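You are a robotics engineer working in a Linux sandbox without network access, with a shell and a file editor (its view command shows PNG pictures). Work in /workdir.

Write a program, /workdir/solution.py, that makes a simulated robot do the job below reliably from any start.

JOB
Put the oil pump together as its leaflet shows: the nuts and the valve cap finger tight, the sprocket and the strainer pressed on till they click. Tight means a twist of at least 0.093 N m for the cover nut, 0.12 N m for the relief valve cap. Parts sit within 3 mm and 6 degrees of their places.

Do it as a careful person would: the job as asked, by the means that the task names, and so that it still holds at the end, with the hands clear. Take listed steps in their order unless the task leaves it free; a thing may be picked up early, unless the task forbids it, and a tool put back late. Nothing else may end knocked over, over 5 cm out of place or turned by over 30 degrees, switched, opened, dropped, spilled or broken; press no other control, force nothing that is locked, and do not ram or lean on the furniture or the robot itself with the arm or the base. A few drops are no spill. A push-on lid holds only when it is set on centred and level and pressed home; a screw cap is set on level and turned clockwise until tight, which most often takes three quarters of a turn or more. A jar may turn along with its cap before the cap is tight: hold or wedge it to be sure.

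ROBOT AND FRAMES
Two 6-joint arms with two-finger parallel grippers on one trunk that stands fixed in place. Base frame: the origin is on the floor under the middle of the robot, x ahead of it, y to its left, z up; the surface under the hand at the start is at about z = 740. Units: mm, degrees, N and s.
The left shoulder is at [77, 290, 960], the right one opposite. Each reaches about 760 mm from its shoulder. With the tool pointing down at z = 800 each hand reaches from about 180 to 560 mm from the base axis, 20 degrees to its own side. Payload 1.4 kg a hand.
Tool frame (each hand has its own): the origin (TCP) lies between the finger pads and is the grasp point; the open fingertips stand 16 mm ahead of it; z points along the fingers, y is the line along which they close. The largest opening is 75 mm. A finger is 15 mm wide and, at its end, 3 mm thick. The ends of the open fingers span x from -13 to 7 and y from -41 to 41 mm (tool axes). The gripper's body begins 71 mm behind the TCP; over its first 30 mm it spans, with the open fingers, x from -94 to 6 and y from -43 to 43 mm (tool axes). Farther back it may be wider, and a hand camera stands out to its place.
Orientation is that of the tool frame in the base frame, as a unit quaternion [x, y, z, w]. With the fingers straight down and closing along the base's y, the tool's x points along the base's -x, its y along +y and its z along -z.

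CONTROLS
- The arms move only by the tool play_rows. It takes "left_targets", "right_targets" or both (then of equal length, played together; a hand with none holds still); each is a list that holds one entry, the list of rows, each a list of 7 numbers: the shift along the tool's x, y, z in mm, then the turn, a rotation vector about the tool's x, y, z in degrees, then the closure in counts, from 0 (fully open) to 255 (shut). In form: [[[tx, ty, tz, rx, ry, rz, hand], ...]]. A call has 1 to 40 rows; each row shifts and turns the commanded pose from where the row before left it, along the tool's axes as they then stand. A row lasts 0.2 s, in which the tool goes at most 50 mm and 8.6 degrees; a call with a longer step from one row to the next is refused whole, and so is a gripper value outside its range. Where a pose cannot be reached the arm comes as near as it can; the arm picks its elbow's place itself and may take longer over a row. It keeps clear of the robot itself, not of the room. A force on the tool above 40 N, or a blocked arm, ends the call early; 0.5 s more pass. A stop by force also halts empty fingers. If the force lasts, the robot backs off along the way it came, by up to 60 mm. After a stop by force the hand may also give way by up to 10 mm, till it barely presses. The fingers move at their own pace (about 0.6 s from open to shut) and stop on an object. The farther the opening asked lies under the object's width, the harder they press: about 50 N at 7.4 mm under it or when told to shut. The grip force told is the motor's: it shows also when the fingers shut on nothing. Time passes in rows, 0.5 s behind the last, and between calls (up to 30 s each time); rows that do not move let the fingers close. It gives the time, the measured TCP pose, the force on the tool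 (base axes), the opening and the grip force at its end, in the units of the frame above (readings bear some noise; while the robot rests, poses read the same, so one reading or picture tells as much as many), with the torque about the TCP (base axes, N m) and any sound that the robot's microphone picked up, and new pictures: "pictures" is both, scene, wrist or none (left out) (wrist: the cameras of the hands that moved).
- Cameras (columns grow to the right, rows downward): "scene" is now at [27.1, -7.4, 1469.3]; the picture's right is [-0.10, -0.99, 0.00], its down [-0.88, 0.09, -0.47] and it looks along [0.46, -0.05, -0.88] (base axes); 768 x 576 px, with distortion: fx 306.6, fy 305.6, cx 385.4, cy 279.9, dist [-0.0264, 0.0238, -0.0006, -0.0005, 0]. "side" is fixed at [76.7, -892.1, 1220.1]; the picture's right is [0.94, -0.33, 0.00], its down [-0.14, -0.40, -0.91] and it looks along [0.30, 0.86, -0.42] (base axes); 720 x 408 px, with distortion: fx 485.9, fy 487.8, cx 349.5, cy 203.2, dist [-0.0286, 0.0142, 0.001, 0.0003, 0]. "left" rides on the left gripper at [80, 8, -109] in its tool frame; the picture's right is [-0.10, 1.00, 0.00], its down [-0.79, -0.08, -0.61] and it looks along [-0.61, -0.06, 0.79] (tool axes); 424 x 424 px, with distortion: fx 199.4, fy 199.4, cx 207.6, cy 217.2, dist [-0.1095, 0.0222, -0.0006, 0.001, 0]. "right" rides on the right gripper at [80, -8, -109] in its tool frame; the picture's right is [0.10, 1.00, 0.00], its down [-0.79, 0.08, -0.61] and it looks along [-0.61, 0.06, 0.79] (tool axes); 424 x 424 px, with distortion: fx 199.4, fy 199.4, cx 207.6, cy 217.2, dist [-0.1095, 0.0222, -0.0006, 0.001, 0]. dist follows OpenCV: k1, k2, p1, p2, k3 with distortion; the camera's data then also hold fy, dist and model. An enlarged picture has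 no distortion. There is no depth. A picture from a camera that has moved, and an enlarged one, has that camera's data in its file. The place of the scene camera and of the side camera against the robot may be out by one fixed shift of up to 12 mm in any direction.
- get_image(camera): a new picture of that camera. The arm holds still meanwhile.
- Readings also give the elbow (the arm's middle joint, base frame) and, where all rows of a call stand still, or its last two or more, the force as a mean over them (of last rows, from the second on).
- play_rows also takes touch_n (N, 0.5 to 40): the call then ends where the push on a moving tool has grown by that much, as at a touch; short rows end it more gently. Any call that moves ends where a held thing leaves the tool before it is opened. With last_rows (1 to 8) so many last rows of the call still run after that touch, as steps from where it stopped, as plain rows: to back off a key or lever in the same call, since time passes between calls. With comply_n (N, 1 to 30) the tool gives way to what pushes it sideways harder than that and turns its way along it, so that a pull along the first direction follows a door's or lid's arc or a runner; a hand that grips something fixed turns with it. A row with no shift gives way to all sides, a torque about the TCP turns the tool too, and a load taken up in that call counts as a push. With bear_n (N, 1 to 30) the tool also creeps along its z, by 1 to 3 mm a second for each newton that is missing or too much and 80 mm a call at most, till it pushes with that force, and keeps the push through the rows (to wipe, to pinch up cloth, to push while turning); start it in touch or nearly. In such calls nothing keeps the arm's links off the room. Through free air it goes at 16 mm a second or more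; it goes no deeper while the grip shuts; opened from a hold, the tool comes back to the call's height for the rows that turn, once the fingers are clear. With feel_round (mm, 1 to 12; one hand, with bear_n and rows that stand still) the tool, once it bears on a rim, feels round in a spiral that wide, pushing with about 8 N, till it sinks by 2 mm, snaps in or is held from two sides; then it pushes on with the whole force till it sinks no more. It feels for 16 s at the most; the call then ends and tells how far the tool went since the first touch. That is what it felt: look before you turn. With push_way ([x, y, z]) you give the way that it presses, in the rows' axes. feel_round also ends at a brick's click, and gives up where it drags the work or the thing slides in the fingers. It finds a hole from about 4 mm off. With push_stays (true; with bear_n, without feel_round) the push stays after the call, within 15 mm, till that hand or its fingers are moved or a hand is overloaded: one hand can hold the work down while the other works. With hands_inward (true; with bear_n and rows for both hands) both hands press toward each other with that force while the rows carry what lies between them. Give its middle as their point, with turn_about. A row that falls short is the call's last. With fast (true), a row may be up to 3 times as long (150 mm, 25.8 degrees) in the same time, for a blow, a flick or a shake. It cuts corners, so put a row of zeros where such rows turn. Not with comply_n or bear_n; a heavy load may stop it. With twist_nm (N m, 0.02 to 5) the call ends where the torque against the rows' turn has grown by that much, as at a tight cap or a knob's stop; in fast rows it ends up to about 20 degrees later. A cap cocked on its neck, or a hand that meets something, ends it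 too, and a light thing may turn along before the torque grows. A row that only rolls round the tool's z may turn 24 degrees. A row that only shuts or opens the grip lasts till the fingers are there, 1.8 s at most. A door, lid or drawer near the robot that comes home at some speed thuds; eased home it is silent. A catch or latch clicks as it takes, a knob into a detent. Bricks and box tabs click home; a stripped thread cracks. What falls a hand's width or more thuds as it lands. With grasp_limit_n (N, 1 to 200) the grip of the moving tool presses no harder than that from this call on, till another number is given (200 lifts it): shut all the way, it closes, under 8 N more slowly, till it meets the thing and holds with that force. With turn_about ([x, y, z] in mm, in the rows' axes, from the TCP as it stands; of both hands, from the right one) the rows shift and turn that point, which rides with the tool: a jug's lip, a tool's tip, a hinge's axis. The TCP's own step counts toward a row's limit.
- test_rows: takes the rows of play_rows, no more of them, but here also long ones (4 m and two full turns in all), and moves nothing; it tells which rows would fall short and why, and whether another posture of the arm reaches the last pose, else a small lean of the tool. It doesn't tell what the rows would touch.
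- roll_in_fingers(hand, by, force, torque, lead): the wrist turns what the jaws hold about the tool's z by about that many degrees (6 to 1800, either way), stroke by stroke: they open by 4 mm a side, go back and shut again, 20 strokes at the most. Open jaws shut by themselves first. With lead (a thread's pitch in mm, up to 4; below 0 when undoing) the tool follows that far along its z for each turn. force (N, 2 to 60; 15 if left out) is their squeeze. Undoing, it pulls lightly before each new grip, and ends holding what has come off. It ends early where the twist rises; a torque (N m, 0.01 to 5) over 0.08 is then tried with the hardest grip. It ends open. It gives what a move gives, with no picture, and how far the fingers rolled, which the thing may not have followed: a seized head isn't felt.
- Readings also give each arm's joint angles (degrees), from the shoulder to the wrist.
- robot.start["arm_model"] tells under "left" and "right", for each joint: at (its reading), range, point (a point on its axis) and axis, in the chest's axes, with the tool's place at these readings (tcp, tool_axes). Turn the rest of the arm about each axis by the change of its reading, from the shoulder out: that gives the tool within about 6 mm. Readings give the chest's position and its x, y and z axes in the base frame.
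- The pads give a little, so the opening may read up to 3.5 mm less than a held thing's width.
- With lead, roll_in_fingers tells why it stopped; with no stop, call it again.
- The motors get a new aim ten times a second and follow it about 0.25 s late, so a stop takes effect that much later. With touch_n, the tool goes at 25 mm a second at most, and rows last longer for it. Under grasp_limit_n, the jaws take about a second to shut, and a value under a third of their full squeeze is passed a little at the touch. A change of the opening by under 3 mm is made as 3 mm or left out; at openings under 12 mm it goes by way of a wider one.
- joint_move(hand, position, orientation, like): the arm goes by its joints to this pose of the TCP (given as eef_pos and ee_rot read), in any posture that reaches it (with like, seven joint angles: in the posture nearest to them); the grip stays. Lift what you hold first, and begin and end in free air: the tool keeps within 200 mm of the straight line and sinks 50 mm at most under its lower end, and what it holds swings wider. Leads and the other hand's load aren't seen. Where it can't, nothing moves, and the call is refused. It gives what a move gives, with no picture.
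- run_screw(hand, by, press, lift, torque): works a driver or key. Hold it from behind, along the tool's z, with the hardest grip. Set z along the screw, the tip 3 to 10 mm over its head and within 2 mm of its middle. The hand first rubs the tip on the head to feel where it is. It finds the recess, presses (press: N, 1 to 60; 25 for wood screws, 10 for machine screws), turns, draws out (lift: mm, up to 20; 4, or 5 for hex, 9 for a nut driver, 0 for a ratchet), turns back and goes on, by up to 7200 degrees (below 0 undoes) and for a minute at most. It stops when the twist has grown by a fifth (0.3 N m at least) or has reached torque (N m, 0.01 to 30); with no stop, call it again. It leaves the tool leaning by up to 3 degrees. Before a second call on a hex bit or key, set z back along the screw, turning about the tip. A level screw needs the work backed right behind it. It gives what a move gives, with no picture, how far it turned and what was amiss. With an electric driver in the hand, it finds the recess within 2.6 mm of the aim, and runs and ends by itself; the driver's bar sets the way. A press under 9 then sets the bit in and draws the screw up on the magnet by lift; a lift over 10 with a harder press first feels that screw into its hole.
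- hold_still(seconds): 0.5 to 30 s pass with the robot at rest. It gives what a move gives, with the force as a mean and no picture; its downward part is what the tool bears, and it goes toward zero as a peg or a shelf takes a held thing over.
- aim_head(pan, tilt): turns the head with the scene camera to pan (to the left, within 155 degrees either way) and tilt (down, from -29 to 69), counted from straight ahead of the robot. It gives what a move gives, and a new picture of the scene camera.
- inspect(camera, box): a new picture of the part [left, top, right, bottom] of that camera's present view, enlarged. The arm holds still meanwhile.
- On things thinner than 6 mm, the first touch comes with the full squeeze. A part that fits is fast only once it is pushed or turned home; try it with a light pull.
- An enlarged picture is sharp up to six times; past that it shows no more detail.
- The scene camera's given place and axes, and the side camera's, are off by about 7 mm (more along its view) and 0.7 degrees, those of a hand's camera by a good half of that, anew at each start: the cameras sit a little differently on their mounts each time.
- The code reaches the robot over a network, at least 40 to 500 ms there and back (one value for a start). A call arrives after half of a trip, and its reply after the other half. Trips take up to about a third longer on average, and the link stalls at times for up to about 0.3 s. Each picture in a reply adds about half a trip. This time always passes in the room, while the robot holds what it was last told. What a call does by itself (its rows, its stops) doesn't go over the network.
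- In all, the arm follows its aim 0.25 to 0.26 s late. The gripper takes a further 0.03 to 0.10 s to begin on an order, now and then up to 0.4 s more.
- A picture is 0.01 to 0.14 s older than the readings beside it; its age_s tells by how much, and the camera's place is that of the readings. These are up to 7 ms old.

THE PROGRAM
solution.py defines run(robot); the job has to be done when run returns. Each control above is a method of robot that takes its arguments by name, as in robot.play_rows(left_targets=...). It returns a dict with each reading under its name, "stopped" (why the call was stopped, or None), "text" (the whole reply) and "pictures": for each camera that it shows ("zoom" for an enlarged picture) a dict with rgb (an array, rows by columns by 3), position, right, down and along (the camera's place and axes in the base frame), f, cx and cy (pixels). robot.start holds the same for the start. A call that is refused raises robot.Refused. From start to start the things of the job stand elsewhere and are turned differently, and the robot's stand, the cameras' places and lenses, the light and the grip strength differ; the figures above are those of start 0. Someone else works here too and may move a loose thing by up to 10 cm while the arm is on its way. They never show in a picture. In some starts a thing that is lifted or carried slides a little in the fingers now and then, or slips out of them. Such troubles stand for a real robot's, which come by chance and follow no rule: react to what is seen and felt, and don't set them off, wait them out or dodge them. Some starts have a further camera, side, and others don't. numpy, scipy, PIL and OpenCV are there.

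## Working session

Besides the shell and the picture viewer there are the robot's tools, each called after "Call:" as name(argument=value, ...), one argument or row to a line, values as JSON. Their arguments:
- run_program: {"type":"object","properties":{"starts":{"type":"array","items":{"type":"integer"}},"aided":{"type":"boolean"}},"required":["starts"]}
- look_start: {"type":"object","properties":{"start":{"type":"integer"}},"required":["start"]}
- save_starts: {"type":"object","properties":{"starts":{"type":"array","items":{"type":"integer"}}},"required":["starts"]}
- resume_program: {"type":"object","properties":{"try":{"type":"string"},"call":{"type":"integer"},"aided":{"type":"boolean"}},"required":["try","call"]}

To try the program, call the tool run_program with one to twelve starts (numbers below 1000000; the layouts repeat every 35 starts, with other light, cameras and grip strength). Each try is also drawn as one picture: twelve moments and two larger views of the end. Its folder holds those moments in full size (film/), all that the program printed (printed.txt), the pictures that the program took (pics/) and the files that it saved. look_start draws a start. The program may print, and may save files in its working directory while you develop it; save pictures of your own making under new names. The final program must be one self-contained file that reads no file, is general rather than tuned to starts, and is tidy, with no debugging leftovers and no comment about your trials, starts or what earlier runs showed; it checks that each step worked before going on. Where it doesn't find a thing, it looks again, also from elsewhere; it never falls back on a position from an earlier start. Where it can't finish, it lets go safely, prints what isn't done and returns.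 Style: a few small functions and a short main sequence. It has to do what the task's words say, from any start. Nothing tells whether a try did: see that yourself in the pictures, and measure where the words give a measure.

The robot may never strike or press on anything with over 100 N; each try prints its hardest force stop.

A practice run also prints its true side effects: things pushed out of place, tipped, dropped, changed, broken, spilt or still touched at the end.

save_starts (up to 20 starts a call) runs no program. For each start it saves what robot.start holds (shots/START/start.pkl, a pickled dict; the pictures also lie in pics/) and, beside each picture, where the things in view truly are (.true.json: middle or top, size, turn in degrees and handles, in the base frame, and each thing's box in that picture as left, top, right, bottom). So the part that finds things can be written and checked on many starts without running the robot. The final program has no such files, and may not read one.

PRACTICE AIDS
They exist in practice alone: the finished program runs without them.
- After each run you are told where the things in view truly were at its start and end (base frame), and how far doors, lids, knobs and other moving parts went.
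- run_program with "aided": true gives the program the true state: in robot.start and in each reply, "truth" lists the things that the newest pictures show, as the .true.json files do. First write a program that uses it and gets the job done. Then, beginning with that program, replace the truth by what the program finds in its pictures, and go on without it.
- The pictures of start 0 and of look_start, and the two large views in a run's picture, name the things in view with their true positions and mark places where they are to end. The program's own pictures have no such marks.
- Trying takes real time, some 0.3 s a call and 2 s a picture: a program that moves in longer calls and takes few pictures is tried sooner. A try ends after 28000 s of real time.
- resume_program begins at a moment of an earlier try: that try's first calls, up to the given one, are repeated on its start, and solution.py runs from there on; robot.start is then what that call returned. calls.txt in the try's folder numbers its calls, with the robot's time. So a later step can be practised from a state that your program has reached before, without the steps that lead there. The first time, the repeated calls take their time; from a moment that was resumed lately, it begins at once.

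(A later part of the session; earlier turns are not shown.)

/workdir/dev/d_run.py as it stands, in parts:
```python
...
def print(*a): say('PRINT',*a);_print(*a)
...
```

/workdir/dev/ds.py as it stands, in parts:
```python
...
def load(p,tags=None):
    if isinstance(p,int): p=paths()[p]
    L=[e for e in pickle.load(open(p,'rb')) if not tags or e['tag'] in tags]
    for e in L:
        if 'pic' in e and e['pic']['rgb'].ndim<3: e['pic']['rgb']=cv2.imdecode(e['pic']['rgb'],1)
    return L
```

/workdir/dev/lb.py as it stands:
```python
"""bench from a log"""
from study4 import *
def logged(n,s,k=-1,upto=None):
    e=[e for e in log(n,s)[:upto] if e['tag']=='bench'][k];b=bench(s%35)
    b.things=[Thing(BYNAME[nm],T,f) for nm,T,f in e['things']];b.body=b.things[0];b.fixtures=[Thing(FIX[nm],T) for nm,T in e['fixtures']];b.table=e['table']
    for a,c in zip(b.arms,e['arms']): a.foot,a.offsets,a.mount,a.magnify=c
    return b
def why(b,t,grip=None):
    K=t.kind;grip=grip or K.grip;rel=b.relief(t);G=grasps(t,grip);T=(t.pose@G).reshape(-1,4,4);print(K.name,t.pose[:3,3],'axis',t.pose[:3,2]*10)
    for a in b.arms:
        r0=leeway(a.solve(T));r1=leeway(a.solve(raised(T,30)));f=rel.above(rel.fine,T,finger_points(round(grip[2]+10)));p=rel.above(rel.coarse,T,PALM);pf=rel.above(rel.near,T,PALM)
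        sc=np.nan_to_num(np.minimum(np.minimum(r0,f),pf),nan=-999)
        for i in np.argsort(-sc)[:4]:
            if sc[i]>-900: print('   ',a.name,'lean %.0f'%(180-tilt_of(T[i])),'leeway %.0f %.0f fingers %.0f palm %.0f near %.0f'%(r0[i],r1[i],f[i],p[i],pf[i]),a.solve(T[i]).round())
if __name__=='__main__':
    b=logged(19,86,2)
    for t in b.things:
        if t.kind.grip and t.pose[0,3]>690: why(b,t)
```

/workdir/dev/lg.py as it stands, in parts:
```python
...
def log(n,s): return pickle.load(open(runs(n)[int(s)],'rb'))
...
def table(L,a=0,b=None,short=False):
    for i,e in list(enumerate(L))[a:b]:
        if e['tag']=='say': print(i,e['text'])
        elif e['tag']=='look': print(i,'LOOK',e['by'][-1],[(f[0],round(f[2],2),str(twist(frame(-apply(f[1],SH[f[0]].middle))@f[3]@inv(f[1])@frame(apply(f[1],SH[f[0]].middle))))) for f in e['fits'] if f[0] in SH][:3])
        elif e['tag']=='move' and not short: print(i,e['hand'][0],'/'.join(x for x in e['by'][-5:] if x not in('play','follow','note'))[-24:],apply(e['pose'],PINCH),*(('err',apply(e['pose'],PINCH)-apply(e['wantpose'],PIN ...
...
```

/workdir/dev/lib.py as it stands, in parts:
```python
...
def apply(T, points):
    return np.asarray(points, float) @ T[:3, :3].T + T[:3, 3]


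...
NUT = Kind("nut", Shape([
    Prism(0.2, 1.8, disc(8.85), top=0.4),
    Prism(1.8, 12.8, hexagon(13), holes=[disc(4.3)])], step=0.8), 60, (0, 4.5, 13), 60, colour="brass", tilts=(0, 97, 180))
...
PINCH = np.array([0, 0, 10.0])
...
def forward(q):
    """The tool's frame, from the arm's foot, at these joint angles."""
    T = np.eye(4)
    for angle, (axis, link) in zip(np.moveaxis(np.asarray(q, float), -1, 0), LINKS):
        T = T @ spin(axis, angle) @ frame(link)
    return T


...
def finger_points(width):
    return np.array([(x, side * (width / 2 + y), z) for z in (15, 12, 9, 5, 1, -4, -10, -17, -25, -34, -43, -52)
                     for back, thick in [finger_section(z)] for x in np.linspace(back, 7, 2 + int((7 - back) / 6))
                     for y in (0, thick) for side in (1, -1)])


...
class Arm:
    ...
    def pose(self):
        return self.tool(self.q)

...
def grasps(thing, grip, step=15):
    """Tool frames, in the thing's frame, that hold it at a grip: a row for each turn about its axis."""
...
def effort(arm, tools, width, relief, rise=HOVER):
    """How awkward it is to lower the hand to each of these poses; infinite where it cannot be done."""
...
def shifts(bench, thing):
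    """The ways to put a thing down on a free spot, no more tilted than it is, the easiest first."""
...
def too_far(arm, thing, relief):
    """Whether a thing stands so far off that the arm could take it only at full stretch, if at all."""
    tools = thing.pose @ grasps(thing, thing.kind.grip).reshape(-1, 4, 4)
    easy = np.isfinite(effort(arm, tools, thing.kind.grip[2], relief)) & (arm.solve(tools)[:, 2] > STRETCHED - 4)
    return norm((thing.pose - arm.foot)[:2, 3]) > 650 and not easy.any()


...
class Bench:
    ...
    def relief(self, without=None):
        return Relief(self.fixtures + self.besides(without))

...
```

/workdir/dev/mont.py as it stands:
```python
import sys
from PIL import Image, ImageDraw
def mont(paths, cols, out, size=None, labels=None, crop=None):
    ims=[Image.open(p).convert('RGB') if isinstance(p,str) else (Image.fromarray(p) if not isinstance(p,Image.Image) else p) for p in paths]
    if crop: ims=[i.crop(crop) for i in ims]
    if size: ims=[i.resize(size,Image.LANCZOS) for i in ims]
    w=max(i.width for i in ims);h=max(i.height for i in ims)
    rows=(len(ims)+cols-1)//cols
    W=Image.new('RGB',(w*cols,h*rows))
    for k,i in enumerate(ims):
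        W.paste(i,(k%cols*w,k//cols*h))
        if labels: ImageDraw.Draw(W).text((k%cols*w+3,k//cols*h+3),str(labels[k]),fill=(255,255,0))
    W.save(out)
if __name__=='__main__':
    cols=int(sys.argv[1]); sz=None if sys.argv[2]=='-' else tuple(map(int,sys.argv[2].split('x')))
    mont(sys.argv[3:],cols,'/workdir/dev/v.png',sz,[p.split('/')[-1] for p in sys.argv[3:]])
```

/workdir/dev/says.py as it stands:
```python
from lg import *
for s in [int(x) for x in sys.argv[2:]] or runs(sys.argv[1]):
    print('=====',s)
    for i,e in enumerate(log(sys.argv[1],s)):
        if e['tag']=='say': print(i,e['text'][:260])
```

```bash
cd /workdir/dev; export OPENBLAS_NUM_THREADS=1; python3 - <<'E'
from lb import *
import study4,lb
L=pickle.load(open('/tmp/log.pkl','rb'))
lb.log=lambda n,s:L
for i in range(632,646):
    if L[i]['tag']=='say': print(i,L[i]['text'][:150])
b=logged(0,16,-1,645)
for t in b.things:
    if t.kind is NUT and not t.fitted:
        rel=b.relief(t);print(t.pose[:3,3],[too_far(a,t,rel) for a in b.arms],[norm((t.pose-a.foot)[:2,3]) for a in b.arms])
        why(b,t)
        T=t.pose@grasps(t,t.kind.grip).reshape(-1,4,4);c=effort(b.arms[1],T,13,rel);print(np.sort(c)[:4],len(shifts(b,t)))
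E
```

```text
643   moved by [0. 0. 0.] True
645 PRINT Attempt 1 at the nut: no way was found to bring the nut to its place.
[ 678.8 -314.1  740. ] [True, np.False_] [np.float64(871.8203482747145), np.float64(618.9982292035141)]
nut [ 678.8 -314.1  740. ] axis [ 0.  0. 10.]
    right lean 31 leeway 4 -0 fingers -3 palm 45 near 46 [-2. 78. 32. 40. -5. -8.]
    right lean 37 leeway 26 24 fingers -4 palm 41 near 41 [-2. 68. 54. 21. -6. -8.]
    right lean 42 leeway 37 36 fingers -5 palm 30 near 30 [-3. 64. 65. 10. -7. -7.]
    right lean 46 leeway 44 44 fingers -6 palm 20 near 20 [-3. 62. 72.  1. -7. -7.]
[inf inf inf inf] 0
```

Call:
run_program(
  starts=[191,226,261,296,166,201],
  aided=true,
)

```text
start 191: the program ran to its end; ended at 973 s after 478 calls; force stops 0; side effects: none; picture: runs/029_start191/film.png
truly, at the start (base frame, mm): oil pump body middle [514.0, -159.0, 776.0], turned -4.0 degrees; drive gear middle [521.0, -19.0, 782.0], turned -15.0 degrees; idler gear middle [723.0, 96.0, 753.0], turned 5.0 degrees; pump cover middle [475.0, 242.0, 755.0], turned -31.0 degrees; relief plunger middle [508.0, -482.0, 751.0], turned 165.0 degrees; relief spring middle [704.0, -167.0, 754.0], turned -102.0 degrees; cover nut middle [639.0, -61.0, 746.0], turned -9.0 degrees; cover nut middle [732.0, -287.0, 746.0], turned -127.0 degrees; cover nut middle [492.0, -304.0, 746.0], turned 171.0 degrees; drive sprocket middle [429.0, 25.0, 750.0], turned 2.0 degrees; relief valve cap middle [570.0, -356.0, 749.0], turned -45.0 degrees; pickup strainer middle [408.0, -343.0, 757.0], turned -126.0 degrees; brake pad box right front ear middle [26.0, -667.0, 741.0], turned to -0.0 degrees (shut 90.0, open 0.0); brake pad box inner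 wall middle [74.0, -780.0, 741.0], turned to 0.0 degrees (shut 90.0, open 0.0); brake pad box wall top middle [49.0, -780.0, 741.0], turned to -0.0 degrees (shut 90.0, open 0.0); valve board middle [627.0, -370.0, 752.0], turned -90.0 degrees
truly, at the end (base frame, mm): oil pump body middle [514.0, -159.0, 776.0], turned -4.0 degrees; drive gear middle [498.0, -158.0, 798.0], turned -26.0 degrees; idler gear middle [523.0, -157.0, 804.0], turned -9.0 degrees; pump cover middle [475.0, 242.0, 755.0], turned -31.0 degrees; relief plunger middle [508.0, -482.0, 751.0], turned 165.0 degrees; relief spring middle [704.0, -167.0, 754.0], turned -102.0 degrees; cover nut middle [639.0, -61.0, 746.0], turned -9.0 degrees; cover nut middle [732.0, -287.0, 746.0], turned -127.0 degrees; cover nut middle [492.0, -304.0, 746.0], turned 171.0 degrees; drive sprocket middle [429.0, 25.0, 750.0], turned 2.0 degrees; relief valve cap middle [570.0, -356.0, 749.0], turned -45.0 degrees; pickup strainer middle [408.0, -343.0, 757.0], turned -126.0 degrees; brake pad box right front ear middle [26.0, -667.0, 741.0], turned to -0.0 degrees (shut 90.0, open 0.0)
truly, parts that move: brake pad box right front ear turns from 90 (shut) to 0 (open) degrees: -0 at the start, -0 to -0 on the way, -0 at the end; brake pad box inner wall turns from 90 (shut) to 0 (open) degrees: 0 at the start, 0 to 0 on the way, 0 at the end; brake pad box wall top turns from 90 (shut) to 0 (open) degrees: -0 at the start, -0 to -0 on the way, -0 at the end; brake pad box right side turns from 90 (shut) to 0 (open) degrees: 0 at the start, 0 to 0 on the way, 0 at the end; brake pad box front wall turns from 90 (shut) to 0 (open) degrees: -0 at the start, -0 to -0 on the way, -0 at the end
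Attempt 1 at the idler gear: the idler gear is not where it was.
Attempt 2 at the idler gear: the idler gear is not where it was.
Attempt 3 at the idler gear: the idler gear is not where it was.
Attempt 4 at the idler gear: the idler gear is not where it was.
Attempt 5 at the idler gear: the idler gear is not where it was.
Attempt 6 at the idler gear: the idler gear is not where it was.
Attempt 7 at the idler gear: the idler gear is not where it was.
Attempt 8 at the idler gear: the idler gear does not go into its place.
Not done: idler gear, cover, nut, nut, nut, plunger, spring, valve cap, sprocket, strainer.
END 11 parts, worst 406.2 mm pump cover; tilts [('idler gear', 3), ('pickup strainer', 74)]
MB 237 cpu 217 calls 303 looks 80

start 226: the program ran to its end; ended at 1384 s after 553 calls; force stops 0; side effects: none; picture: runs/029_start226/film.png
truly, at the start (base frame, mm): oil pump body middle [514.0, -159.0, 776.0], turned -4.0 degrees; drive gear middle [521.0, -19.0, 782.0], turned -15.0 degrees; idler gear middle [723.0, 96.0, 753.0], turned 5.0 degrees; pump cover middle [475.0, 242.0, 755.0], turned -31.0 degrees; relief plunger middle [508.0, -482.0, 751.0], turned 165.0 degrees; relief spring middle [704.0, -167.0, 754.0], turned -102.0 degrees; cover nut middle [639.0, -61.0, 746.0], turned -9.0 degrees; cover nut middle [732.0, -287.0, 746.0], turned -127.0 degrees; cover nut middle [492.0, -304.0, 746.0], turned 171.0 degrees; drive sprocket middle [429.0, 25.0, 750.0], turned 2.0 degrees; relief valve cap middle [570.0, -356.0, 749.0], turned -45.0 degrees; pickup strainer middle [408.0, -343.0, 757.0], turned -126.0 degrees; brake pad box right front ear middle [26.0, -667.0, 741.0], turned to -0.0 degrees (shut 90.0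, open 0.0); brake pad box inner wall middle [74.0, -780.0, 741.0], turned to 0.0 degrees (shut 90.0, open 0.0); brake pad box wall top middle [49.0, -780.0, 741.0], turned to -0.0 degrees (shut 90.0, open 0.0); valve board middle [627.0, -370.0, 752.0], turned -90.0 degrees
truly, at the end (base frame, mm): oil pump body middle [514.0, -159.0, 776.0], turned -4.0 degrees; drive gear middle [498.0, -158.0, 798.0], turned -28.0 degrees; idler gear middle [696.0, 90.0, 753.0], turned 8.0 degrees; pump cover middle [475.0, 242.0, 755.0], turned -31.0 degrees; relief plunger middle [508.0, -482.0, 751.0], turned 165.0 degrees; relief spring middle [704.0, -167.0, 754.0], turned -102.0 degrees; cover nut middle [639.0, -61.0, 746.0], turned -9.0 degrees; cover nut middle [732.0, -287.0, 746.0], turned -127.0 degrees; cover nut middle [492.0, -304.0, 746.0], turned 171.0 degrees; drive sprocket middle [429.0, 25.0, 750.0], turned 2.0 degrees; relief valve cap middle [570.0, -356.0, 749.0], turned -45.0 degrees; pickup strainer middle [408.0, -343.0, 757.0], turned -126.0 degrees; brake pad box right front ear middle [26.0, -667.0, 741.0], turned to -0.0 degrees (shut 90.0, open 0.0)
truly, parts that move: brake pad box right front ear turns from 90 (shut) to 0 (open) degrees: -0 at the start, -0 to -0 on the way, -0 at the end; brake pad box inner wall turns from 90 (shut) to 0 (open) degrees: 0 at the start, 0 to 0 on the way, 0 at the end; brake pad box wall top turns from 90 (shut) to 0 (open) degrees: -0 at the start, -0 to -0 on the way, -0 at the end; brake pad box right side turns from 90 (shut) to 0 (open) degrees: 0 at the start, 0 to 0 on the way, 0 at the end; brake pad box right back ear turns from 90 (shut) to 0 (open) degrees: 0 at the start, 0 to 0 on the way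, 0 at the end; brake pad box front wall turns from 90 (shut) to 0 (open) degrees: -0 at the start, -0 to -0 on the way, -0 at the end; brake pad box left front ear turns from 90 (shut) to 0 (open) degrees: -0 at the start, -0 to -0 on the way, -0 at the end
Attempt 1 at the idler gear: the idler gear is not where it was.
Attempt 2 at the idler gear: the idler gear is not where it was.
Attempt 3 at the idler gear: the idler gear is not found.
Attempt 4 at the idler gear: the idler gear is not where it was.
Attempt 5 at the idler gear: the idler gear is not where it was.
Attempt 6 at the idler gear: the idler gear is not where it was.
Attempt 7 at the idler gear: the idler gear is not where it was.
Attempt 8 at the idler gear: the idler gear is not where it was.
Not done: idler gear, cover, nut, nut, nut, plunger, spring, valve cap, sprocket, strainer.
END 11 parts, worst 406.2 mm pump cover; tilts [('pickup strainer', 74)]
MB 282 cpu 303 calls 332 looks 126

start 261: the program ran to its end; ended at 2031 s after 1142 calls; force stops 0; side effects: none; picture: runs/029_start261/film.png
truly, at the start (base frame, mm): oil pump body middle [514.0, -159.0, 776.0], turned -4.0 degrees; drive gear middle [521.0, -19.0, 782.0], turned -15.0 degrees; idler gear middle [723.0, 96.0, 753.0], turned 5.0 degrees; pump cover middle [475.0, 242.0, 755.0], turned -31.0 degrees; relief plunger middle [508.0, -482.0, 751.0], turned 165.0 degrees; relief spring middle [704.0, -167.0, 754.0], turned -102.0 degrees; cover nut middle [639.0, -61.0, 746.0], turned -9.0 degrees; cover nut middle [732.0, -287.0, 746.0], turned -127.0 degrees; cover nut middle [492.0, -304.0, 746.0], turned 171.0 degrees; drive sprocket middle [429.0, 25.0, 750.0], turned 2.0 degrees; relief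 valve cap middle [570.0, -356.0, 749.0], turned -45.0 degrees; pickup strainer middle [408.0, -343.0, 757.0], turned -126.0 degrees; brake pad box right front ear middle [26.0, -667.0, 741.0], turned to -0.0 degrees (shut 90.0, open 0.0); gear board middle [637.0, 210.0, 749.0], turned -90.0 degrees; brake pad box inner wall middle [74.0, -780.0, 741.0], turned to 0.0 degrees (shut 90.0, open 0.0); brake pad box wall top middle [49.0, -780.0, 741.0], turned to -0.0 degrees (shut 90.0, open 0.0)
truly, at the end (base frame, mm): oil pump body middle [514.0, -159.0, 776.0], turned -4.0 degrees; drive gear middle [498.0, -158.0, 798.0], turned -28.0 degrees; idler gear middle [530.0, -160.0, 779.0], turned 0.0 degrees; pump cover middle [515.0, -160.0, 807.0], turned -4.0 degrees; relief plunger middle [608.0, -165.0, 767.0], turned 178.0 degrees; relief spring middle [609.0, -165.0, 792.0], turned -107.0 degrees; cover nut middle [470.0, -126.0, 806.0], turned 27.0 degrees; cover nut middle [466.0, -186.0, 806.0], turned -135.0 degrees; cover nut middle [561.0, -162.0, 806.0], turned -172.0 degrees; drive sprocket middle [498.0, -158.0, 833.0], turned 31.0 degrees; relief valve cap middle [608.0, -165.0, 816.0], turned 59.0 degrees; pickup strainer middle [422.0, -153.0, 806.0], turned -71.0 degrees; brake pad box right front ear middle [26.0, -667.0, 741.0], turned to -0.0 degrees (shut 90.0, open 0.0)
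truly, parts that move: brake pad box right front ear turns from 90 (shut) to 0 (open) degrees: -0 at the start, -0 to -0 on the way, -0 at the end; brake pad box inner wall turns from 90 (shut) to 0 (open) degrees: 0 at the start, 0 to 0 on the way, 0 at the end; brake pad box wall top turns from 90 (shut) to 0 (open) degrees: -0 at the start, -0 to -0 on the way, -0 at the end; brake pad box right side turns from 90 (shut) to 0 (open) degrees: 0 at the start, 0 to 0 on the way, 0 at the end
Attempt 1 at the idler gear: the idler gear is not where it was.
Attempt 2 at the idler gear: the idler gear is not where it was.
Attempt 3 at the idler gear: the idler gear is not where it was.
Attempt 4 at the idler gear: the idler gear is not where it was.
Attempt 5 at the idler gear: the idler gear is not where it was.
Attempt 1 at the nut: no way was found to bring the nut to its place.
The oil pump is assembled.
END 11 parts, worst 1.4 mm pump cover; tilts []
MB 283 cpu 217 calls 845 looks 214

start 296: the program ran to its end; ended at 1265 s after 507 calls; force stops 0; side effects: none; picture: runs/029_start296/film.png
truly, at the start (base frame, mm): oil pump body middle [514.0, -159.0, 776.0], turned -4.0 degrees; drive gear middle [521.0, -19.0, 782.0], turned -15.0 degrees; idler gear middle [723.0, 96.0, 753.0], turned 5.0 degrees; pump cover middle [475.0, 242.0, 755.0], turned -31.0 degrees; relief plunger middle [508.0, -482.0, 751.0], turned 165.0 degrees; relief spring middle [704.0, -167.0, 754.0], turned -102.0 degrees; cover nut middle [639.0, -61.0, 746.0], turned -9.0 degrees; cover nut middle [732.0, -287.0, 746.0], turned -127.0 degrees; cover nut middle [492.0, -304.0, 746.0], turned 171.0 degrees; drive sprocket middle [429.0, 25.0, 750.0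], turned 2.0 degrees; relief valve cap middle [570.0, -356.0, 749.0], turned -45.0 degrees; pickup strainer middle [408.0, -343.0, 757.0], turned -126.0 degrees; brake pad box right front ear middle [26.0, -667.0, 741.0], turned to -0.0 degrees (shut 90.0, open 0.0); gear board middle [637.0, 210.0, 749.0], turned -90.0 degrees; brake pad box inner wall middle [74.0, -780.0, 741.0], turned to 0.0 degrees (shut 90.0, open 0.0); brake pad box wall top middle [49.0, -780.0, 741.0], turned to -0.0 degrees (shut 90.0, open 0.0)
truly, at the end (base frame, mm): oil pump body middle [514.0, -159.0, 776.0], turned -4.0 degrees; drive gear middle [498.0, -158.0, 798.0], turned -28.0 degrees; idler gear middle [734.0, 194.0, 753.0], turned 3.0 degrees; pump cover middle [475.0, 242.0, 755.0], turned -31.0 degrees; relief plunger middle [508.0, -482.0, 751.0], turned 165.0 degrees; relief spring middle [704.0, -167.0, 754.0], turned -102.0 degrees; cover nut middle [639.0, -61.0, 746.0], turned -9.0 degrees; cover nut middle [732.0, -287.0, 746.0], turned -127.0 degrees; cover nut middle [492.0, -304.0, 746.0], turned 171.0 degrees; drive sprocket middle [429.0, 25.0, 750.0], turned 2.0 degrees; relief valve cap middle [570.0, -356.0, 749.0], turned -45.0 degrees; pickup strainer middle [408.0, -343.0, 757.0], turned -126.0 degrees; brake pad box right front ear middle [26.0, -667.0, 741.0], turned to -0.0 degrees (shut 90.0, open 0.0)
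truly, parts that move: brake pad box right front ear turns from 90 (shut) to 0 (open) degrees: -0 at the start, -0 to -0 on the way, -0 at the end; brake pad box inner wall turns from 90 (shut) to 0 (open) degrees: 0 at the start, 0 to 0 on the way, 0 at the end; brake pad box wall top turns from 90 (shut) to 0 (open) degrees: -0 at the start, -0 to -0 on the way, -0 at the end; brake pad box right side turns from 90 (shut) to 0 (open) degrees: 0 at the start, 0 to 0 on the way, 0 at the end; brake pad box front wall turns from 90 (shut) to 0 (open) degrees: -0 at the start, -0 to -0 on the way, -0 at the end
Attempt 1 at the idler gear: the idler gear is not where it was.
Attempt 2 at the idler gear: the idler gear is not where it was.
Attempt 3 at the idler gear: the idler gear is not where it was.
Attempt 4 at the idler gear: the idler gear is not where it was.
Attempt 5 at the idler gear: the idler gear is not where it was.
Attempt 6 at the idler gear: the idler gear is not where it was.
Attempt 7 at the idler gear: the idler gear is not where it was.
Attempt 8 at the idler gear: the idler gear is not where it was.
Not done: idler gear, cover, nut, nut, nut, plunger, spring, valve cap, sprocket, strainer.
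END 11 parts, worst 409.5 mm idler gear; tilts [('pickup strainer', 74)]
MB 312 cpu 289 calls 296 looks 116

start 166: the program ran to its end; ended at 1812 s after 870 calls; force stops 0; side effects: none; picture: runs/029_start166/film.png
truly, at the start (base frame, mm): oil pump body middle [348.0, -318.0, 776.0], turned -47.0 degrees; drive gear middle [413.0, -89.0, 782.0], turned -10.0 degrees; idler gear middle [412.0, -203.0, 753.0], turned 35.0 degrees; pump cover middle [553.0, -56.0, 755.0], turned -103.0 degrees; relief plunger middle [252.0, -425.0, 751.0], turned -92.0 degrees; relief spring middle [167.0, -776.0, 754.0], turned -128.0 degrees; cover nut middle [209.0, -475.0, 746.0], turned 49.0 degrees; cover nut middle [184.0, -394.0, 746.0], turned -150.0 degrees; cover nut middle [61.0, -729.0, 746.0], turned 86.0 degrees; drive sprocket middle [486.0, -453.0, 750.0], turned -80.0 degrees; relief valve cap middle [95.0, -484.0, 749.0], turned 128.0 degrees; pickup strainer middle [298.0, -464.0, 757.0], turned 124.0 degrees; valve board middle [182.0, -634.0, 752.0], turned -135.0 degrees; oil pump leaflet middle [537.0, -653.0, 873.0], turned -137.0 degrees; gear board middle [599.0, -231.0, 749.0], turned -135.0 degrees
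truly, at the end (base frame, mm): oil pump body middle [348.0, -318.0, 776.0], turned -47.0 degrees; drive gear middle [337.0, -306.0, 798.0], turned -36.0 degrees; idler gear middle [359.0, -329.0, 779.0], turned -125.0 degrees; pump cover middle [349.0, -319.0, 807.0], turned -47.0 degrees; relief plunger middle [413.0, -386.0, 767.0], turned -105.0 degrees; relief spring middle [413.0, -386.0, 792.0], turned -60.0 degrees; cover nut middle [381.0, -352.0, 806.0], turned 19.0 degrees; cover nut middle [339.0, -264.0, 806.0], turned -66.0 degrees; cover nut middle [295.0, -305.0, 806.0], turned 45.0 degrees; drive sprocket middle [337.0, -306.0, 833.0], turned -62.0 degrees; relief valve cap middle [413.0, -387.0, 816.0], turned -17.0 degrees; pickup strainer middle [286.0, -251.0, 806.0], turned 158.0 degrees; valve board middle [182.0, -634.0, 752.0], turned -135.0 degrees
The oil pump is assembled.
END 11 parts, worst 1.4 mm pump cover; tilts []
MB 329 cpu 135 calls 623 looks 236

start 201: the program ran to its end; ended at 2361 s after 1060 calls; force stops 0; side effects: none; picture: runs/029_start201/film.png
truly, at the start (base frame, mm): oil pump body middle [348.0, -318.0, 776.0], turned -47.0 degrees; drive gear middle [413.0, -89.0, 782.0], turned -10.0 degrees; idler gear middle [412.0, -203.0, 753.0], turned 35.0 degrees; pump cover middle [553.0, -56.0, 755.0], turned -103.0 degrees; relief plunger middle [252.0, -425.0, 751.0], turned -92.0 degrees; relief spring middle [167.0, -776.0, 754.0], turned -128.0 degrees; cover nut middle [209.0, -475.0, 746.0], turned 49.0 degrees; cover nut middle [184.0, -394.0, 746.0], turned -150.0 degrees; cover nut middle [61.0, -729.0, 746.0], turned 86.0 degrees; drive sprocket middle [486.0, -453.0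, 750.0], turned -80.0 degrees; relief valve cap middle [95.0, -484.0, 749.0], turned 128.0 degrees; pickup strainer middle [298.0, -464.0, 757.0], turned 124.0 degrees; valve board middle [182.0, -634.0, 752.0], turned -135.0 degrees; oil pump leaflet middle [537.0, -653.0, 873.0], turned -137.0 degrees; gear board middle [599.0, -231.0, 749.0], turned -135.0 degrees
truly, at the end (base frame, mm): oil pump body middle [348.0, -318.0, 776.0], turned -47.0 degrees; drive gear middle [337.0, -307.0, 798.0], turned 134.0 degrees; idler gear middle [359.0, -330.0, 779.0], turned 21.0 degrees; pump cover middle [349.0, -318.0, 807.0], turned -46.0 degrees; relief plunger middle [413.0, -387.0, 767.0], turned 71.0 degrees; relief spring middle [412.0, -386.0, 792.0], turned -59.0 degrees; cover nut middle [380.0, -352.0, 806.0], turned 65.0 degrees; cover nut middle [339.0, -264.0, 806.0], turned -143.0 degrees; cover nut middle [295.0, -305.0, 806.0], turned 44.0 degrees; drive sprocket middle [486.0, -453.0, 750.0], turned -80.0 degrees; relief valve cap middle [167.0, -437.0, 750.0], turned 130.0 degrees; pickup strainer middle [298.0, -464.0, 757.0], turned 124.0 degrees; valve board middle [182.0, -634.0, 752.0], turned -135.0 degrees
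Attempt 1 at the valve cap: no way was found to bring the valve cap to its place.
Attempt 2 at the valve cap: the valve cap is not where it was.
Attempt 3 at the valve cap: no way was found to bring the valve cap to its place.
Attempt 4 at the valve cap: no way was found to bring the valve cap to its place.
Attempt 5 at the valve cap: no way was found to bring the valve cap to its place.
Attempt 6 at the valve cap: no way was found to bring the valve cap to its place.
Attempt 7 at the valve cap: no way was found to bring the valve cap to its place.
Attempt 8 at the valve cap: no way was found to bring the valve cap to its place.
Not done: valve cap, sprocket, strainer.
END 11 parts, worst 258.8 mm relief valve cap; tilts [('pickup strainer', 74)]
MB 310 cpu 370 calls 660 looks 305
```

```bash
cd /workdir/dev; export OPENBLAS_NUM_THREADS=1; python3 - <<'E'
from lg import *
out=[]
for s in (191,226,261,296):
    L=log(29,s)
    sp=[(i,round(e['fits'][0][2],2)) for i,e in enumerate(L) if e['tag']=='look' and e['by'][-2:]==['drag','spot']]
    print(s,sp)
    print('   ',[(i,round(float(e['text'].split()[3]),2)) for i,e in enumerate(L) if e['tag']=='say' and 'recognised idler' in e['text']])
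    print('   ',[(i,e['text'][14:16]) for i,e in enumerate(L) if e['tag']=='say' and 'PRINT' in e['text']])
L=log(29,226)
i0=[i for i,e in enumerate(L) if e['tag']=='move' and 'drag' in e['by'] and 'wantpose' in e][0]
table(L,i0-4,i0+24)
E
```

```text
191 [(99, 0.51), (141, 0.51), (188, 0.56), (235, 0.49), (282, 0.52), (330, 0.51), (380, 0.57)]
    [(94, 0.86), (115, 0.45), (118, 0.35), (136, 0.73), (157, 0.42), (160, 0.42), (178, 0.77), (183, 0.82), (204, 0.25), (207, 0.3), (225, 0.83), (230, 0.75), (251, 0.42), (254, 0.33), (272, 0.8), (277, 0.72), (298, 0.49), (301, 0.43), (320, 0.83), (325, 0.82), (346, 0.56), (349, 0.39), (367, 0.92), (374, 0.71), (396, 0.5), (399, 0.46), (417, 0.84), (422, 0.77)]
    [(121, '1 '), (163, '2 '), (210, '3 '), (257, '4 '), (304, '5 '), (352, '6 '), (402, '7 '), (500, '8 '), (507, ': ')]
226 [(100, 0.44), (145, 0.47), (486, 0.48), (562, 0.47), (610, 0.52), (659, 0.42)]
    [(95, 0.83), (116, 0.47), (119, 0.59), (140, 0.75), (161, 0.44), (164, 0.57), (183, 0.65), (186, 0.7), (193, -0.08), (194, 0.46), (195, 0.71), (196, 0.6), (199, 0.01), (202, 0.11), (211, 0.23), (212, 0.52), (213, 0.66), (216, 0.03), (219, 0.1), (226, 0.79), (229, 0.45), (232, 0.39), (237, 0.86), (238, 0.24), (241, 0.7), (244, 0.49), (251, 0.59), (252, 0.28), (256, 0.53), (257, 0.03), (261, 0.69), (262, -0.34), (265, 0.53), (268, 0.16), (273, 0.38), (274, 0.51), (278, 0.39), (279, 0.97), (280, 0.28), (283, 0.09), (286, 0.2), (297, 0.23), (298, 1.06), (299, 0.11), (302, 0.06), (305, 0.23), (314, 0.42), (315, 0.6), (316, 0.26), (320, 0.44), (321, -0.06), (322, 0.01), (323, -0.28), (330, 0.57), (331, -0.0), (335, 0.64), (336, 0.77), (337, 0.41), (340, 0.59), (343, 0.12), (349, 0.38), (350, -0.04), (353, -0.02), (354, 0.95), (355, -0.09), (358, 0.48), (361, -0.0), (366, 1.54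), (367, 0.75), (370, 0.36), (373, 0.65), (378, 0.11), (379, -0.02), (386, 0.38), (387, 0.08), (388, -0.0), (395, 0.68), (396, 0.42), (397, 0.28), (398, 0.35), (401, -0.03), (404, -0.06), (409, 0.95), (410, 1.54), (413, 0.42), (417, 0.56), (426, -0.44), (427, 0.23), (428, -0.12), (429, -0.04), (434, 0.56), (435, 1.02), (436, 0.33), (439, 0.52), (442, 0.14), (453, 0.46), (476, 0.74), (481, 0.76), (502, 0.58), (505, 0.11), (526, 0.7), (531, 0.64), (534, 0.67), (552, 0.79), (557, 0.76), (578, 0.09), (581, 0.6), (600, 0.77), (605, 0.76), (626, 0.24), (629, 0.23), (647, 0.76), (653, 0.79), (675, 0.62), (678, 0.15)]
    [(122, '1 '), (167, '2 '), (460, '3 '), (508, '4 '), (537, '5 '), (584, '6 '), (632, '7 '), (681, '8 '), (686, ': ')]
261 [(99, 0.48), (141, 0.49), (189, 0.51), (236, 0.55), (286, 0.59), (793, 0.8)]
    [(94, 0.86), (115, 0.03), (118, 0.22), (136, 0.84), (157, 0.53), (160, 0.55), (179, 0.79), (184, 0.87), (205, 0.42), (208, 0.35), (226, 0.8), (231, 0.83), (252, 0.39), (255, 0.19), (276, 0.81), (281, 0.85), (302, 0.05), (305, 0.36), (323, 0.89), (328, 0.83)]
    [(121, '1 '), (163, '2 '), (211, '3 '), (258, '4 '), (308, '5 '), (812, '1 '), (1338, 'pu')]
296 [(99, 0.04), (473, 0.51), (520, 0.5), (567, 0.54), (614, 0.53)]
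    [(94, 0.9), (116, 0.69), (119, 0.65), (137, 0.59), (140, 0.69), (147, 0.08), (148, 0.4), (149, 0.31), (153, 0.68), (154, 1.01), (157, 0.7), (160, 0.69), (166, 0.12), (167, 0.69), (168, -0.17), (171, 0.45), (174, 0.31), (180, -0.08), (181, 0.38), (185, 0.67), (186, 0.26), (189, 0.11), (192, 0.26), (198, 0.42), (199, 0.93), (200, 0.47), (203, 0.22), (206, 0.44), (212, 0.39), (219, 0.9), (220, 0.45), (221, 0.62), (222, 0.47), (225, 0.86), (230, 0.81), (252, 0.7), (255, 0.66), (262, 0.12), (266, 0.6), (267, 1.01), (270, 0.66), (273, 0.65), (279, 0.98), (280, -0.49), (281, 0.37), (284, -0.04), (287, 0.07), (292, 0.59), (293, 0.51), (296, 0.86), (299, 0.07), (302, 0.04), (311, 0.45), (312, 0.23), (319, 0.79), (320, 1.02), (321, 0.52), (322, 0.23), (325, -0.1), (328, -0.04), (334, -0.24), (338, -0.09), (342, -0.12), (346, 0.93), (347, 0.27), (348, -0.33), (351, 0.07), (354, 0.05), (359, 0.33), (363, 0.13), (364, 0.9), (365, 0.47), (368, -0.01), (371, 0.23), (377, 0.48), (378, 0.55), (379, 0.08), (386, 0.26), (387, 0.3), (388, 0.17), (392, -0.15), (393, -0.18), (397, -0.05), (398, 0.22), (399, -0.05), (402, 0.5), (403, -0.01), (406, -0.24), (407, 0.57), (410, 0.77), (411, 0.56), (414, 0.1), (417, 0.82), (423, 0.35), (426, 0.14), (444, 0.65), (447, 0.68), (453, 0.51), (454, 0.62), (455, 0.21), (459, 0.64), (460, 1.03), (463, 0.73), (468, 0.82), (489, 0.03), (492, 0.07), (510, 0.75), (515, 0.73), (536, 0.44), (539, 0.48), (557, 0.84), (562, 0.74), (583, 0.12), (586, 0.25), (604, 0.75), (609, 0.82), (631, 0.28), (634, 0.15)]
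    [(100, '1 '), (122, '2 '), (237, '3 '), (429, '4 '), (495, '5 '), (542, '6 '), (589, '7 '), (637, '8 '), (642, ': ')]
98 l fetch/drag/open_to [645.4 123.2 811. ] F [-4.3  1.7  0.2] Mz 0.0 w 0.0  
99 l hover/move/travel [706.8  95.7 809.4] F [-0.4  0.5 -0.4] Mz 0.02 w 0.0  
100 LOOK spot [('idler gear', 0.44, '[-0.   4.8 -0.9  0.  -0.1 -0. ]')]
101 l approach/slide/slide [728.4  96.3 792. ] err [-1.3  1.   0.5] F [-1.9  0.6  0.2] Mz -0.02 w 0.0  
102 l approach/slide/slide [729.1  95.8 779.5] err [-0.6  0.5 -2. ] F [-1.4  0.6  0.2] Mz 0.0 w 0.0  
103 l approach/slide/slide [729.8  95.1 774.6] err [ 0.2 -0.1  0.1] F [-1.9  0.2 -0.2] Mz 0.0 w 0.0  
104 l approach/slide/slide [731.2  94.8 770.7] err [ 1.5 -0.5  3.2] F [-1.6  1.1  1.1] Mz -0.01 w 0.0  
105 l approach/slide/slide [731.6  94.3 770.6] err [ 1.9 -1.   3.1] F [-1.8  0.2  0.6] Mz 0.02 w 0.0  
106 l approach/slide/slide [719.9  93.9 770.9] err [3.9 1.8 1.4] F [ 6.4 -1.9 -1.9] Mz -0.04 w 0.0  
107 l approach/slide/slide [704.3  90.2 770.8] err [1.9 1.1 1.4] F [ 1.8  0.1 -0.4] Mz 0.0 w 0.0  
108 l approach/slide/slide [683.7  86.1 758.1] err [ -5.    0.1 -11.4] F [ 1.6 -0.3  0.3] Mz -0.04 w 0.0  
109 l approach/slide/slide [671.4  82.3 765.8] err [-3.6 -0.7 -3.7] F [ 2.1 -0.7 -1.7] Mz -0.03 w 0.0  
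110 l approach/slide/slide [662.4  80.4 769.8] err [1.1 0.5 0.3] F [ 0.8  0.5 -0.5] Mz -0.02 w 0.0  
111 l t/put_in/fetch/drag/ease [661.7  81.7 767.8] F [-2.6  1.3  1.5] Mz 0.02 w 0.0  
112 l rise/slide/slide [662.9  81.2 795.6] err [ 1.3 -0.5 -2.2] F [ 0.1 -1.2 -0.3] Mz -0.02 w 0.0  
113 l overlook/move/travel [612.   81.2 806. ] F [-0.3 -0.5  0.1] Mz -0.01 w 0.0  
114 l examine/overlook/open_to [612.2  80.2 801.9] F [-1.7  1.4 -0.2] Mz 0.02 w 75.0  
115 LOOK examine [('idler gear', 0.47, '[-0.  0.  0. -0.  0.  0.]')]
116   recognised idler gear 0.47 [699.8  97.3 758.4] tilt 90 low 738.7
117 l overlook/move/travel [612.4  82.8 860.7] F [0.5 0.7 0.2] Mz 0.02 w 75.0  
118 LOOK examine [('idler gear', 0.59, '[ 0.  0.  0.  0. -0.  0.]')]
119   recognised idler gear 0.59 [656.6  63.7 759.6] tilt 94 low 738.1
120   moved by [0. 0. 0.] False
122 PRINT Attempt 1 at the idler gear: the idler gear is not where it was.
123 l fill/clear_hands/ease [612.6  83.3 860.8] F [-0.3  0.1  0.1] Mz 0.0 w 75.0  
124 l fill/clear_hands/open_to [612.6  83.3 860.6] F [-0.1 -0.1  0.1] Mz 0.04 w 75.0  
```

```bash
cd /workdir/dev; export OPENBLAS_NUM_THREADS=1; python3 - <<'E'
from lg import *
for s in (191,226,261,296):
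    L=log(29,s)
    for i,e in enumerate(L):
        if e['tag']=='look' and e['by'][-2:]==['drag','spot']:
            M=[x for x in L[i+1:i+24] if x['tag']=='move' and 'drag' in x['by'] and 'approach' in x['by'] and 'wantpose' in x]
            if len(M)<10: continue
            tr=lambda E:[(t['centre'][:2],t['yaw'],t['tilt']) for x in E if x['tag']=='overview' for t in x['truth'] if t['name']==('idler gear' if e['fits'][0][0]=='idler gear' else 'xx')]
            a=tr(L[:i])[-1:];b=tr(L[i:])[:1]
            P=M[4]['pose'];tips=finger_points(0);W=apply(P,tips);low=W[W[:,2].argmin()];G=e['fits'][0][3]
            lag=[round(apply(forward(m['q']),PINCH)[2]-apply(m['aim'],PINCH)[2]) for m in M if 'aim' in m]
            print(s,i,e['fits'][0][0],'xz %.2f'%P[2,0],'tip-gear',low-G[:3,3],'lag',lag,'Fz',M[4]['F'][2],'dz',[round(m['pose'][2,3]-P[2,3]) for m in M[5:]],a,b)
E
python3 says.py 29 201 | grep -i "cap" | cut -c1-180 | grep -v recognised | head; python3 says.py 29 201 | grep -i "recognised valve cap" | awk '$5>0.7' | cut -c1-100 | head -8;  python3 says.py 29 261 | grep -B7 -A12 "Attempt 1 at the nut" | cut -c1-170 | grep -v "moved by"
```

```text
191 99 idler gear xz -0.03 tip-gear [ 5.1 -1.5 24.2] lag [3, 3, 3, 6, 9, 9, -1, -4, -5, -4] Fz 1.4 dz [0, -12, -4, -2, 0] [([723.0, 96.0], 5.0, 0)] [([721.0, 95.0], 4.0, 0)]
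191 141 idler gear xz -0.05 tip-gear [ 4.8 -3.  23.2] lag [3, 2, 4, 7, 9, 9, -3, -6, -6, -5] Fz 2.5 dz [1, -12, -3, 0, 1] [([721.0, 95.0], 4.0, 0)] [([718.0, 94.0], 4.0, 0)]
191 188 idler gear xz -0.08 tip-gear [ 5.2 -1.7 23.9] lag [3, 5, 2, 5, 7, 8, -1, -4, -4, -4] Fz 1.0 dz [0, -10, -4, -1, 0] [([718.0, 94.0], 4.0, 0)] [([716.0, 93.0], 3.0, 0)]
191 235 idler gear xz 0.00 tip-gear [ 5.8  9.8 24.3] lag [3, 2, 2, 5, 8, 8, 8, -4, -5, -5] Fz -0.1 dz [-1, -1, -13, -2, -2] [([716.0, 93.0], 3.0, 0)] [([714.0, 93.0], 5.0, 0)]
191 282 idler gear xz -0.04 tip-gear [ 5.2 -1.6 23.7] lag [4, 4, 1, 4, 6, 6, 6, 1, -5, -5] Fz 0.9 dz [-1, 0, -6, -7, -1] [([714.0, 93.0], 5.0, 0)] [([708.0, 90.0], 6.0, 0)]
191 330 idler gear xz -0.60 tip-gear [ 4.1 -1.  21.6] lag [2, 3, 4, 5, 5, 2, 1, -7, -7, -7] Fz 0.9 dz [-2, 1, -7, 2, 1] [([708.0, 90.0], 6.0, 0)] [([699.0, 85.0], 7.0, 0)]
191 380 idler gear xz -0.66 tip-gear [ 5.3 -0.1 23. ] lag [4, 3, 3, 4, 6, 2, 2, -6, -6, -6] Fz -0.7 dz [-3, 0, -9, 1, 0] [([699.0, 85.0], 7.0, 0)] [([686.0, 81.0], 6.0, 0)]
226 100 idler gear xz -0.10 tip-gear [ 5.8 -2.2 24.2] lag [3, 1, 1, 4, 7, 8, 9, -2, -5, -5] Fz 0.6 dz [0, 0, -12, -5, -1] [([723.0, 96.0], 5.0, 0)] [([718.0, 95.0], 6.0, 0)]
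226 145 idler gear xz -0.03 tip-gear [ 6.1 -1.6 24.3] lag [5, 3, 7, 9, 12, 12, 13, 2, -5, -6] Fz 0.4 dz [0, 0, -12, -9, -2] [([718.0, 95.0], 6.0, 0)] [([713.0, 93.0], 7.0, 0)]
226 486 idler gear xz -0.01 tip-gear [ 5.4 -1.5 25. ] lag [3, 2, 2, 6, 9, 10, 0, -4, -4, -5] Fz -0.2 dz [-1, -12, -6, -2, -3] [([713.0, 93.0], 7.0, 0)] [([710.0, 92.0], 7.0, 0)]
226 562 idler gear xz -0.02 tip-gear [ 5.4 -2.1 24. ] lag [2, 1, 0, 3, 6, 6, -6, -6, -6, -6] Fz 1.3 dz [0, -14, -1, -1, -1] [([710.0, 92.0], 7.0, 0)] [([710.0, 92.0], 6.0, 0)]
226 610 idler gear xz -0.58 tip-gear [ 4.3 -2.2 21.6] lag [2, 2, 4, 7, 7, 5, 5, 0, -4, -5] Fz 0.7 dz [-1, 2, -4, -3, 0] [([710.0, 92.0], 6.0, 0)] [([696.0, 90.0], 8.0, 0)]
226 659 idler gear xz -0.86 tip-gear [ 5.5 -1.4 23.5] lag [1, 2, 6, 8, 11, 11, -7, -6, -5, -5] Fz 1.6 dz [1, -20, 2, 0, -1] [([696.0, 90.0], 8.0, 0)] []
261 99 idler gear xz -0.03 tip-gear [ 5.  -2.4 24.8] lag [3, 3, 2, 5, 8, 9, -4, -6, -5, -5] Fz 0.5 dz [-1, -14, -4, -1, -2] [([723.0, 96.0], 5.0, 0)] [([721.0, 95.0], 4.0, 0)]
261 141 idler gear xz -0.04 tip-gear [ 5.1 -1.8 23.8] lag [4, 6, 4, 7, 9, 10, 10, 2, -6, -6] Fz 0.9 dz [0, 0, -9, -8, -1] [([721.0, 95.0], 4.0, 0)] [([714.0, 93.0], 5.0, 0)]
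261 189 idler gear xz -0.14 tip-gear [ 5.2 -1.9 23.2] lag [1, 2, 5, 7, 9, 8, 8, 7, -3, -6] Fz 1.1 dz [-1, 1, -1, -11, -3] [([714.0, 93.0], 5.0, 0)] [([702.0, 86.0], 5.0, 0)]
261 236 idler gear xz -0.64 tip-gear [ 4.8 -1.6 23.4] lag [4, 2, 3, 5, 8, 4, 4, -4, -4, -4] Fz 0.6 dz [-4, 0, -9, 0, -1] [([702.0, 86.0], 5.0, 0)] [([691.0, 80.0], 6.0, 0)]
261 286 idler gear xz -0.66 tip-gear [ 5.8 -2.1 23.5] lag [2, 1, 3, 6, 9, 6, 6, -4, -5, -5] Fz 1.4 dz [-3, -1, -10, -2, 0] [([691.0, 80.0], 6.0, 0)] [([678.0, 77.0], 5.0, 0)]
261 793 cover nut xz -0.59 tip-gear [ 5.9 -0.5  9.5] lag [3, 6, 6, 9, 10, 7, -4, -4, -5, -5] Fz 1.3 dz [-2, -9, 1, 1, 1] [] []
296 473 idler gear xz -0.02 tip-gear [ 5.3 -0.6 22.9] lag [2, 2, 2, 4, 6, 5, -3, -6, -5, -4] Fz 0.5 dz [0, -8, -3, 1, 1] [([750.0, 192.0], 8.0, 0)] [([745.0, 193.0], 6.0, 0)]
296 520 idler gear xz -0.01 tip-gear [ 4.8 -1.3 23.7] lag [2, 2, 1, 3, 6, 5, 5, -6, -6, -7] Fz 0.5 dz [-1, -1, -12, 0, -2] [([745.0, 193.0], 6.0, 0)] [([741.0, 193.0], 5.0, 0)]
296 567 idler gear xz -0.02 tip-gear [ 5.5 -0.7 23.9] lag [1, 2, 2, 5, 7, 7, 8, -6, -7, -6] Fz 0.1 dz [-1, -1, -14, -2, 1] [([741.0, 193.0], 5.0, 0)] [([738.0, 194.0], 4.0, 0)]
296 614 idler gear xz -0.11 tip-gear [ 5.5 -1.4 23.4] lag [3, 3, 4, 6, 8, 7, 6, -5, -6, -7] Fz 0.7 dz [-1, -1, -12, -1, -1] [([738.0, 194.0], 4.0, 0)] []
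793 >> valve cap t 1360.8
905 PRINT Attempt 1 at the valve cap: no way was found to bring the valve cap to its place.
917 >> valve cap t 1530.1
1016 PRINT Attempt 2 at the valve cap: the valve cap is not where it was.
1028 >> valve cap t 1702.4
1115 PRINT Attempt 3 at the valve cap: no way was found to bring the valve cap to its place.
1127 >> valve cap t 1838.5
1177 PRINT Attempt 4 at the valve cap: no way was found to bring the valve cap to its place.
1189 >> valve cap t 1938.8
1207 PRINT Attempt 5 at the valve cap: no way was found to bring the valve cap to its place.
798   recognised valve cap 0.79 [685.7 -57.1 755.8] tilt 106 low 739.8
799   recognised valve cap 0.88 [ 560.1 -118.   740. ] tilt 0 low 740.0
800   recognised valve cap 0.96 [ 444.2 -213.6  757. ] tilt 115 low 738.9
812   recognised valve cap 0.84 [ 348.3 -487.8  780.1] tilt 100 low 765.3
838   recognised valve cap 0.87 [ 419.3 -233.7  740.1] tilt 0 low 740.1
865   recognised valve cap 1.73 [  99.8 -481.6  740.1] tilt 0 low 740.1
866   recognised valve cap 0.87 [  53.4 -694.9  745.6] tilt 49 low 739.6
890   recognised valve cap 1.62 [ 171.9 -436.7  739.9] tilt 0 low 739.9
778   stroke 3 of 14: at [-46.6  30.1  61. ] tilt 0.3 yaw 61 F [0.4, 0.0, 0.0] Mz -0.06 w 11.9 lag 0.0 stopped in row 3 (right hand): the torqu 
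782   seen 0.83 high 0.7 [-46.1  30.7  61.2  -0.1  -0.2 -60. ]
784 >> nut t 1293.9
788   recognised nut 1.57 [ 734.4 -290.7  741.3] tilt 0 low 741.5
809   recognised nut 0.76 [ 665.1 -319.   749.2] tilt 100 low 740.3
812 PRINT Attempt 1 at the nut: no way was found to bring the nut to its place.
823 survey 11 parts ['strainer 74']
824 >> nut t 1358.4
827   recognised nut 1.55 [ 714.7 -287.2  741.6] tilt 0 low 741.8
830 plan nut right final=True grip 4.5 tilt 0>0 cost 13.5 lean 46>46 q [ 1. 70. 55.  9. -3. -7.] [ 11.  19. 130. -13. -17. -21.] 0.0s
852   fed [0.  0.2 6. ] over 6: at [-47.7 -29.4  67.8] tilt 0.3 yaw 41 F [-5.2, -2.7, 7.5] Mz 0.06 w 11.9 lag 8.5  
854   started [ 0.9 -2.8  5.4]: at [-46.6 -32.3  67.2] tilt 1.4 yaw -68 F [-4.8, -2.9, 3.7] Mz 0.06 w 11.9 lag 9.9  
860   seen 0.79 high 6.4 [-45.6 -29.8  66.9  -0.2   0.3 -69. ]
868   stroke 180 of 181: at [-46.3 -30.6  65.9] tilt 0.5 yaw 111 F [-1.1, -0.8, 2.2] Mz 0.02 w 11.9 lag 6.2  
875   stroke 180 of 181: at [-46.2 -31.2  66.3] tilt 0.3 yaw 111 F [2.2, 0.9, 0.1] Mz 0.0 w 11.9 lag 0.4  
879   seen 0.82 high 6.2 [-46.  -29.8  66.7  -0.2  -0.3 -69. ]
885   stroke 180 of 181: at [-45.9 -30.9  65.6] tilt 0.2 yaw 111 F [-2.3, -0.6, 0.2] Mz 0.0 w 11.9 lag 1.1  
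```

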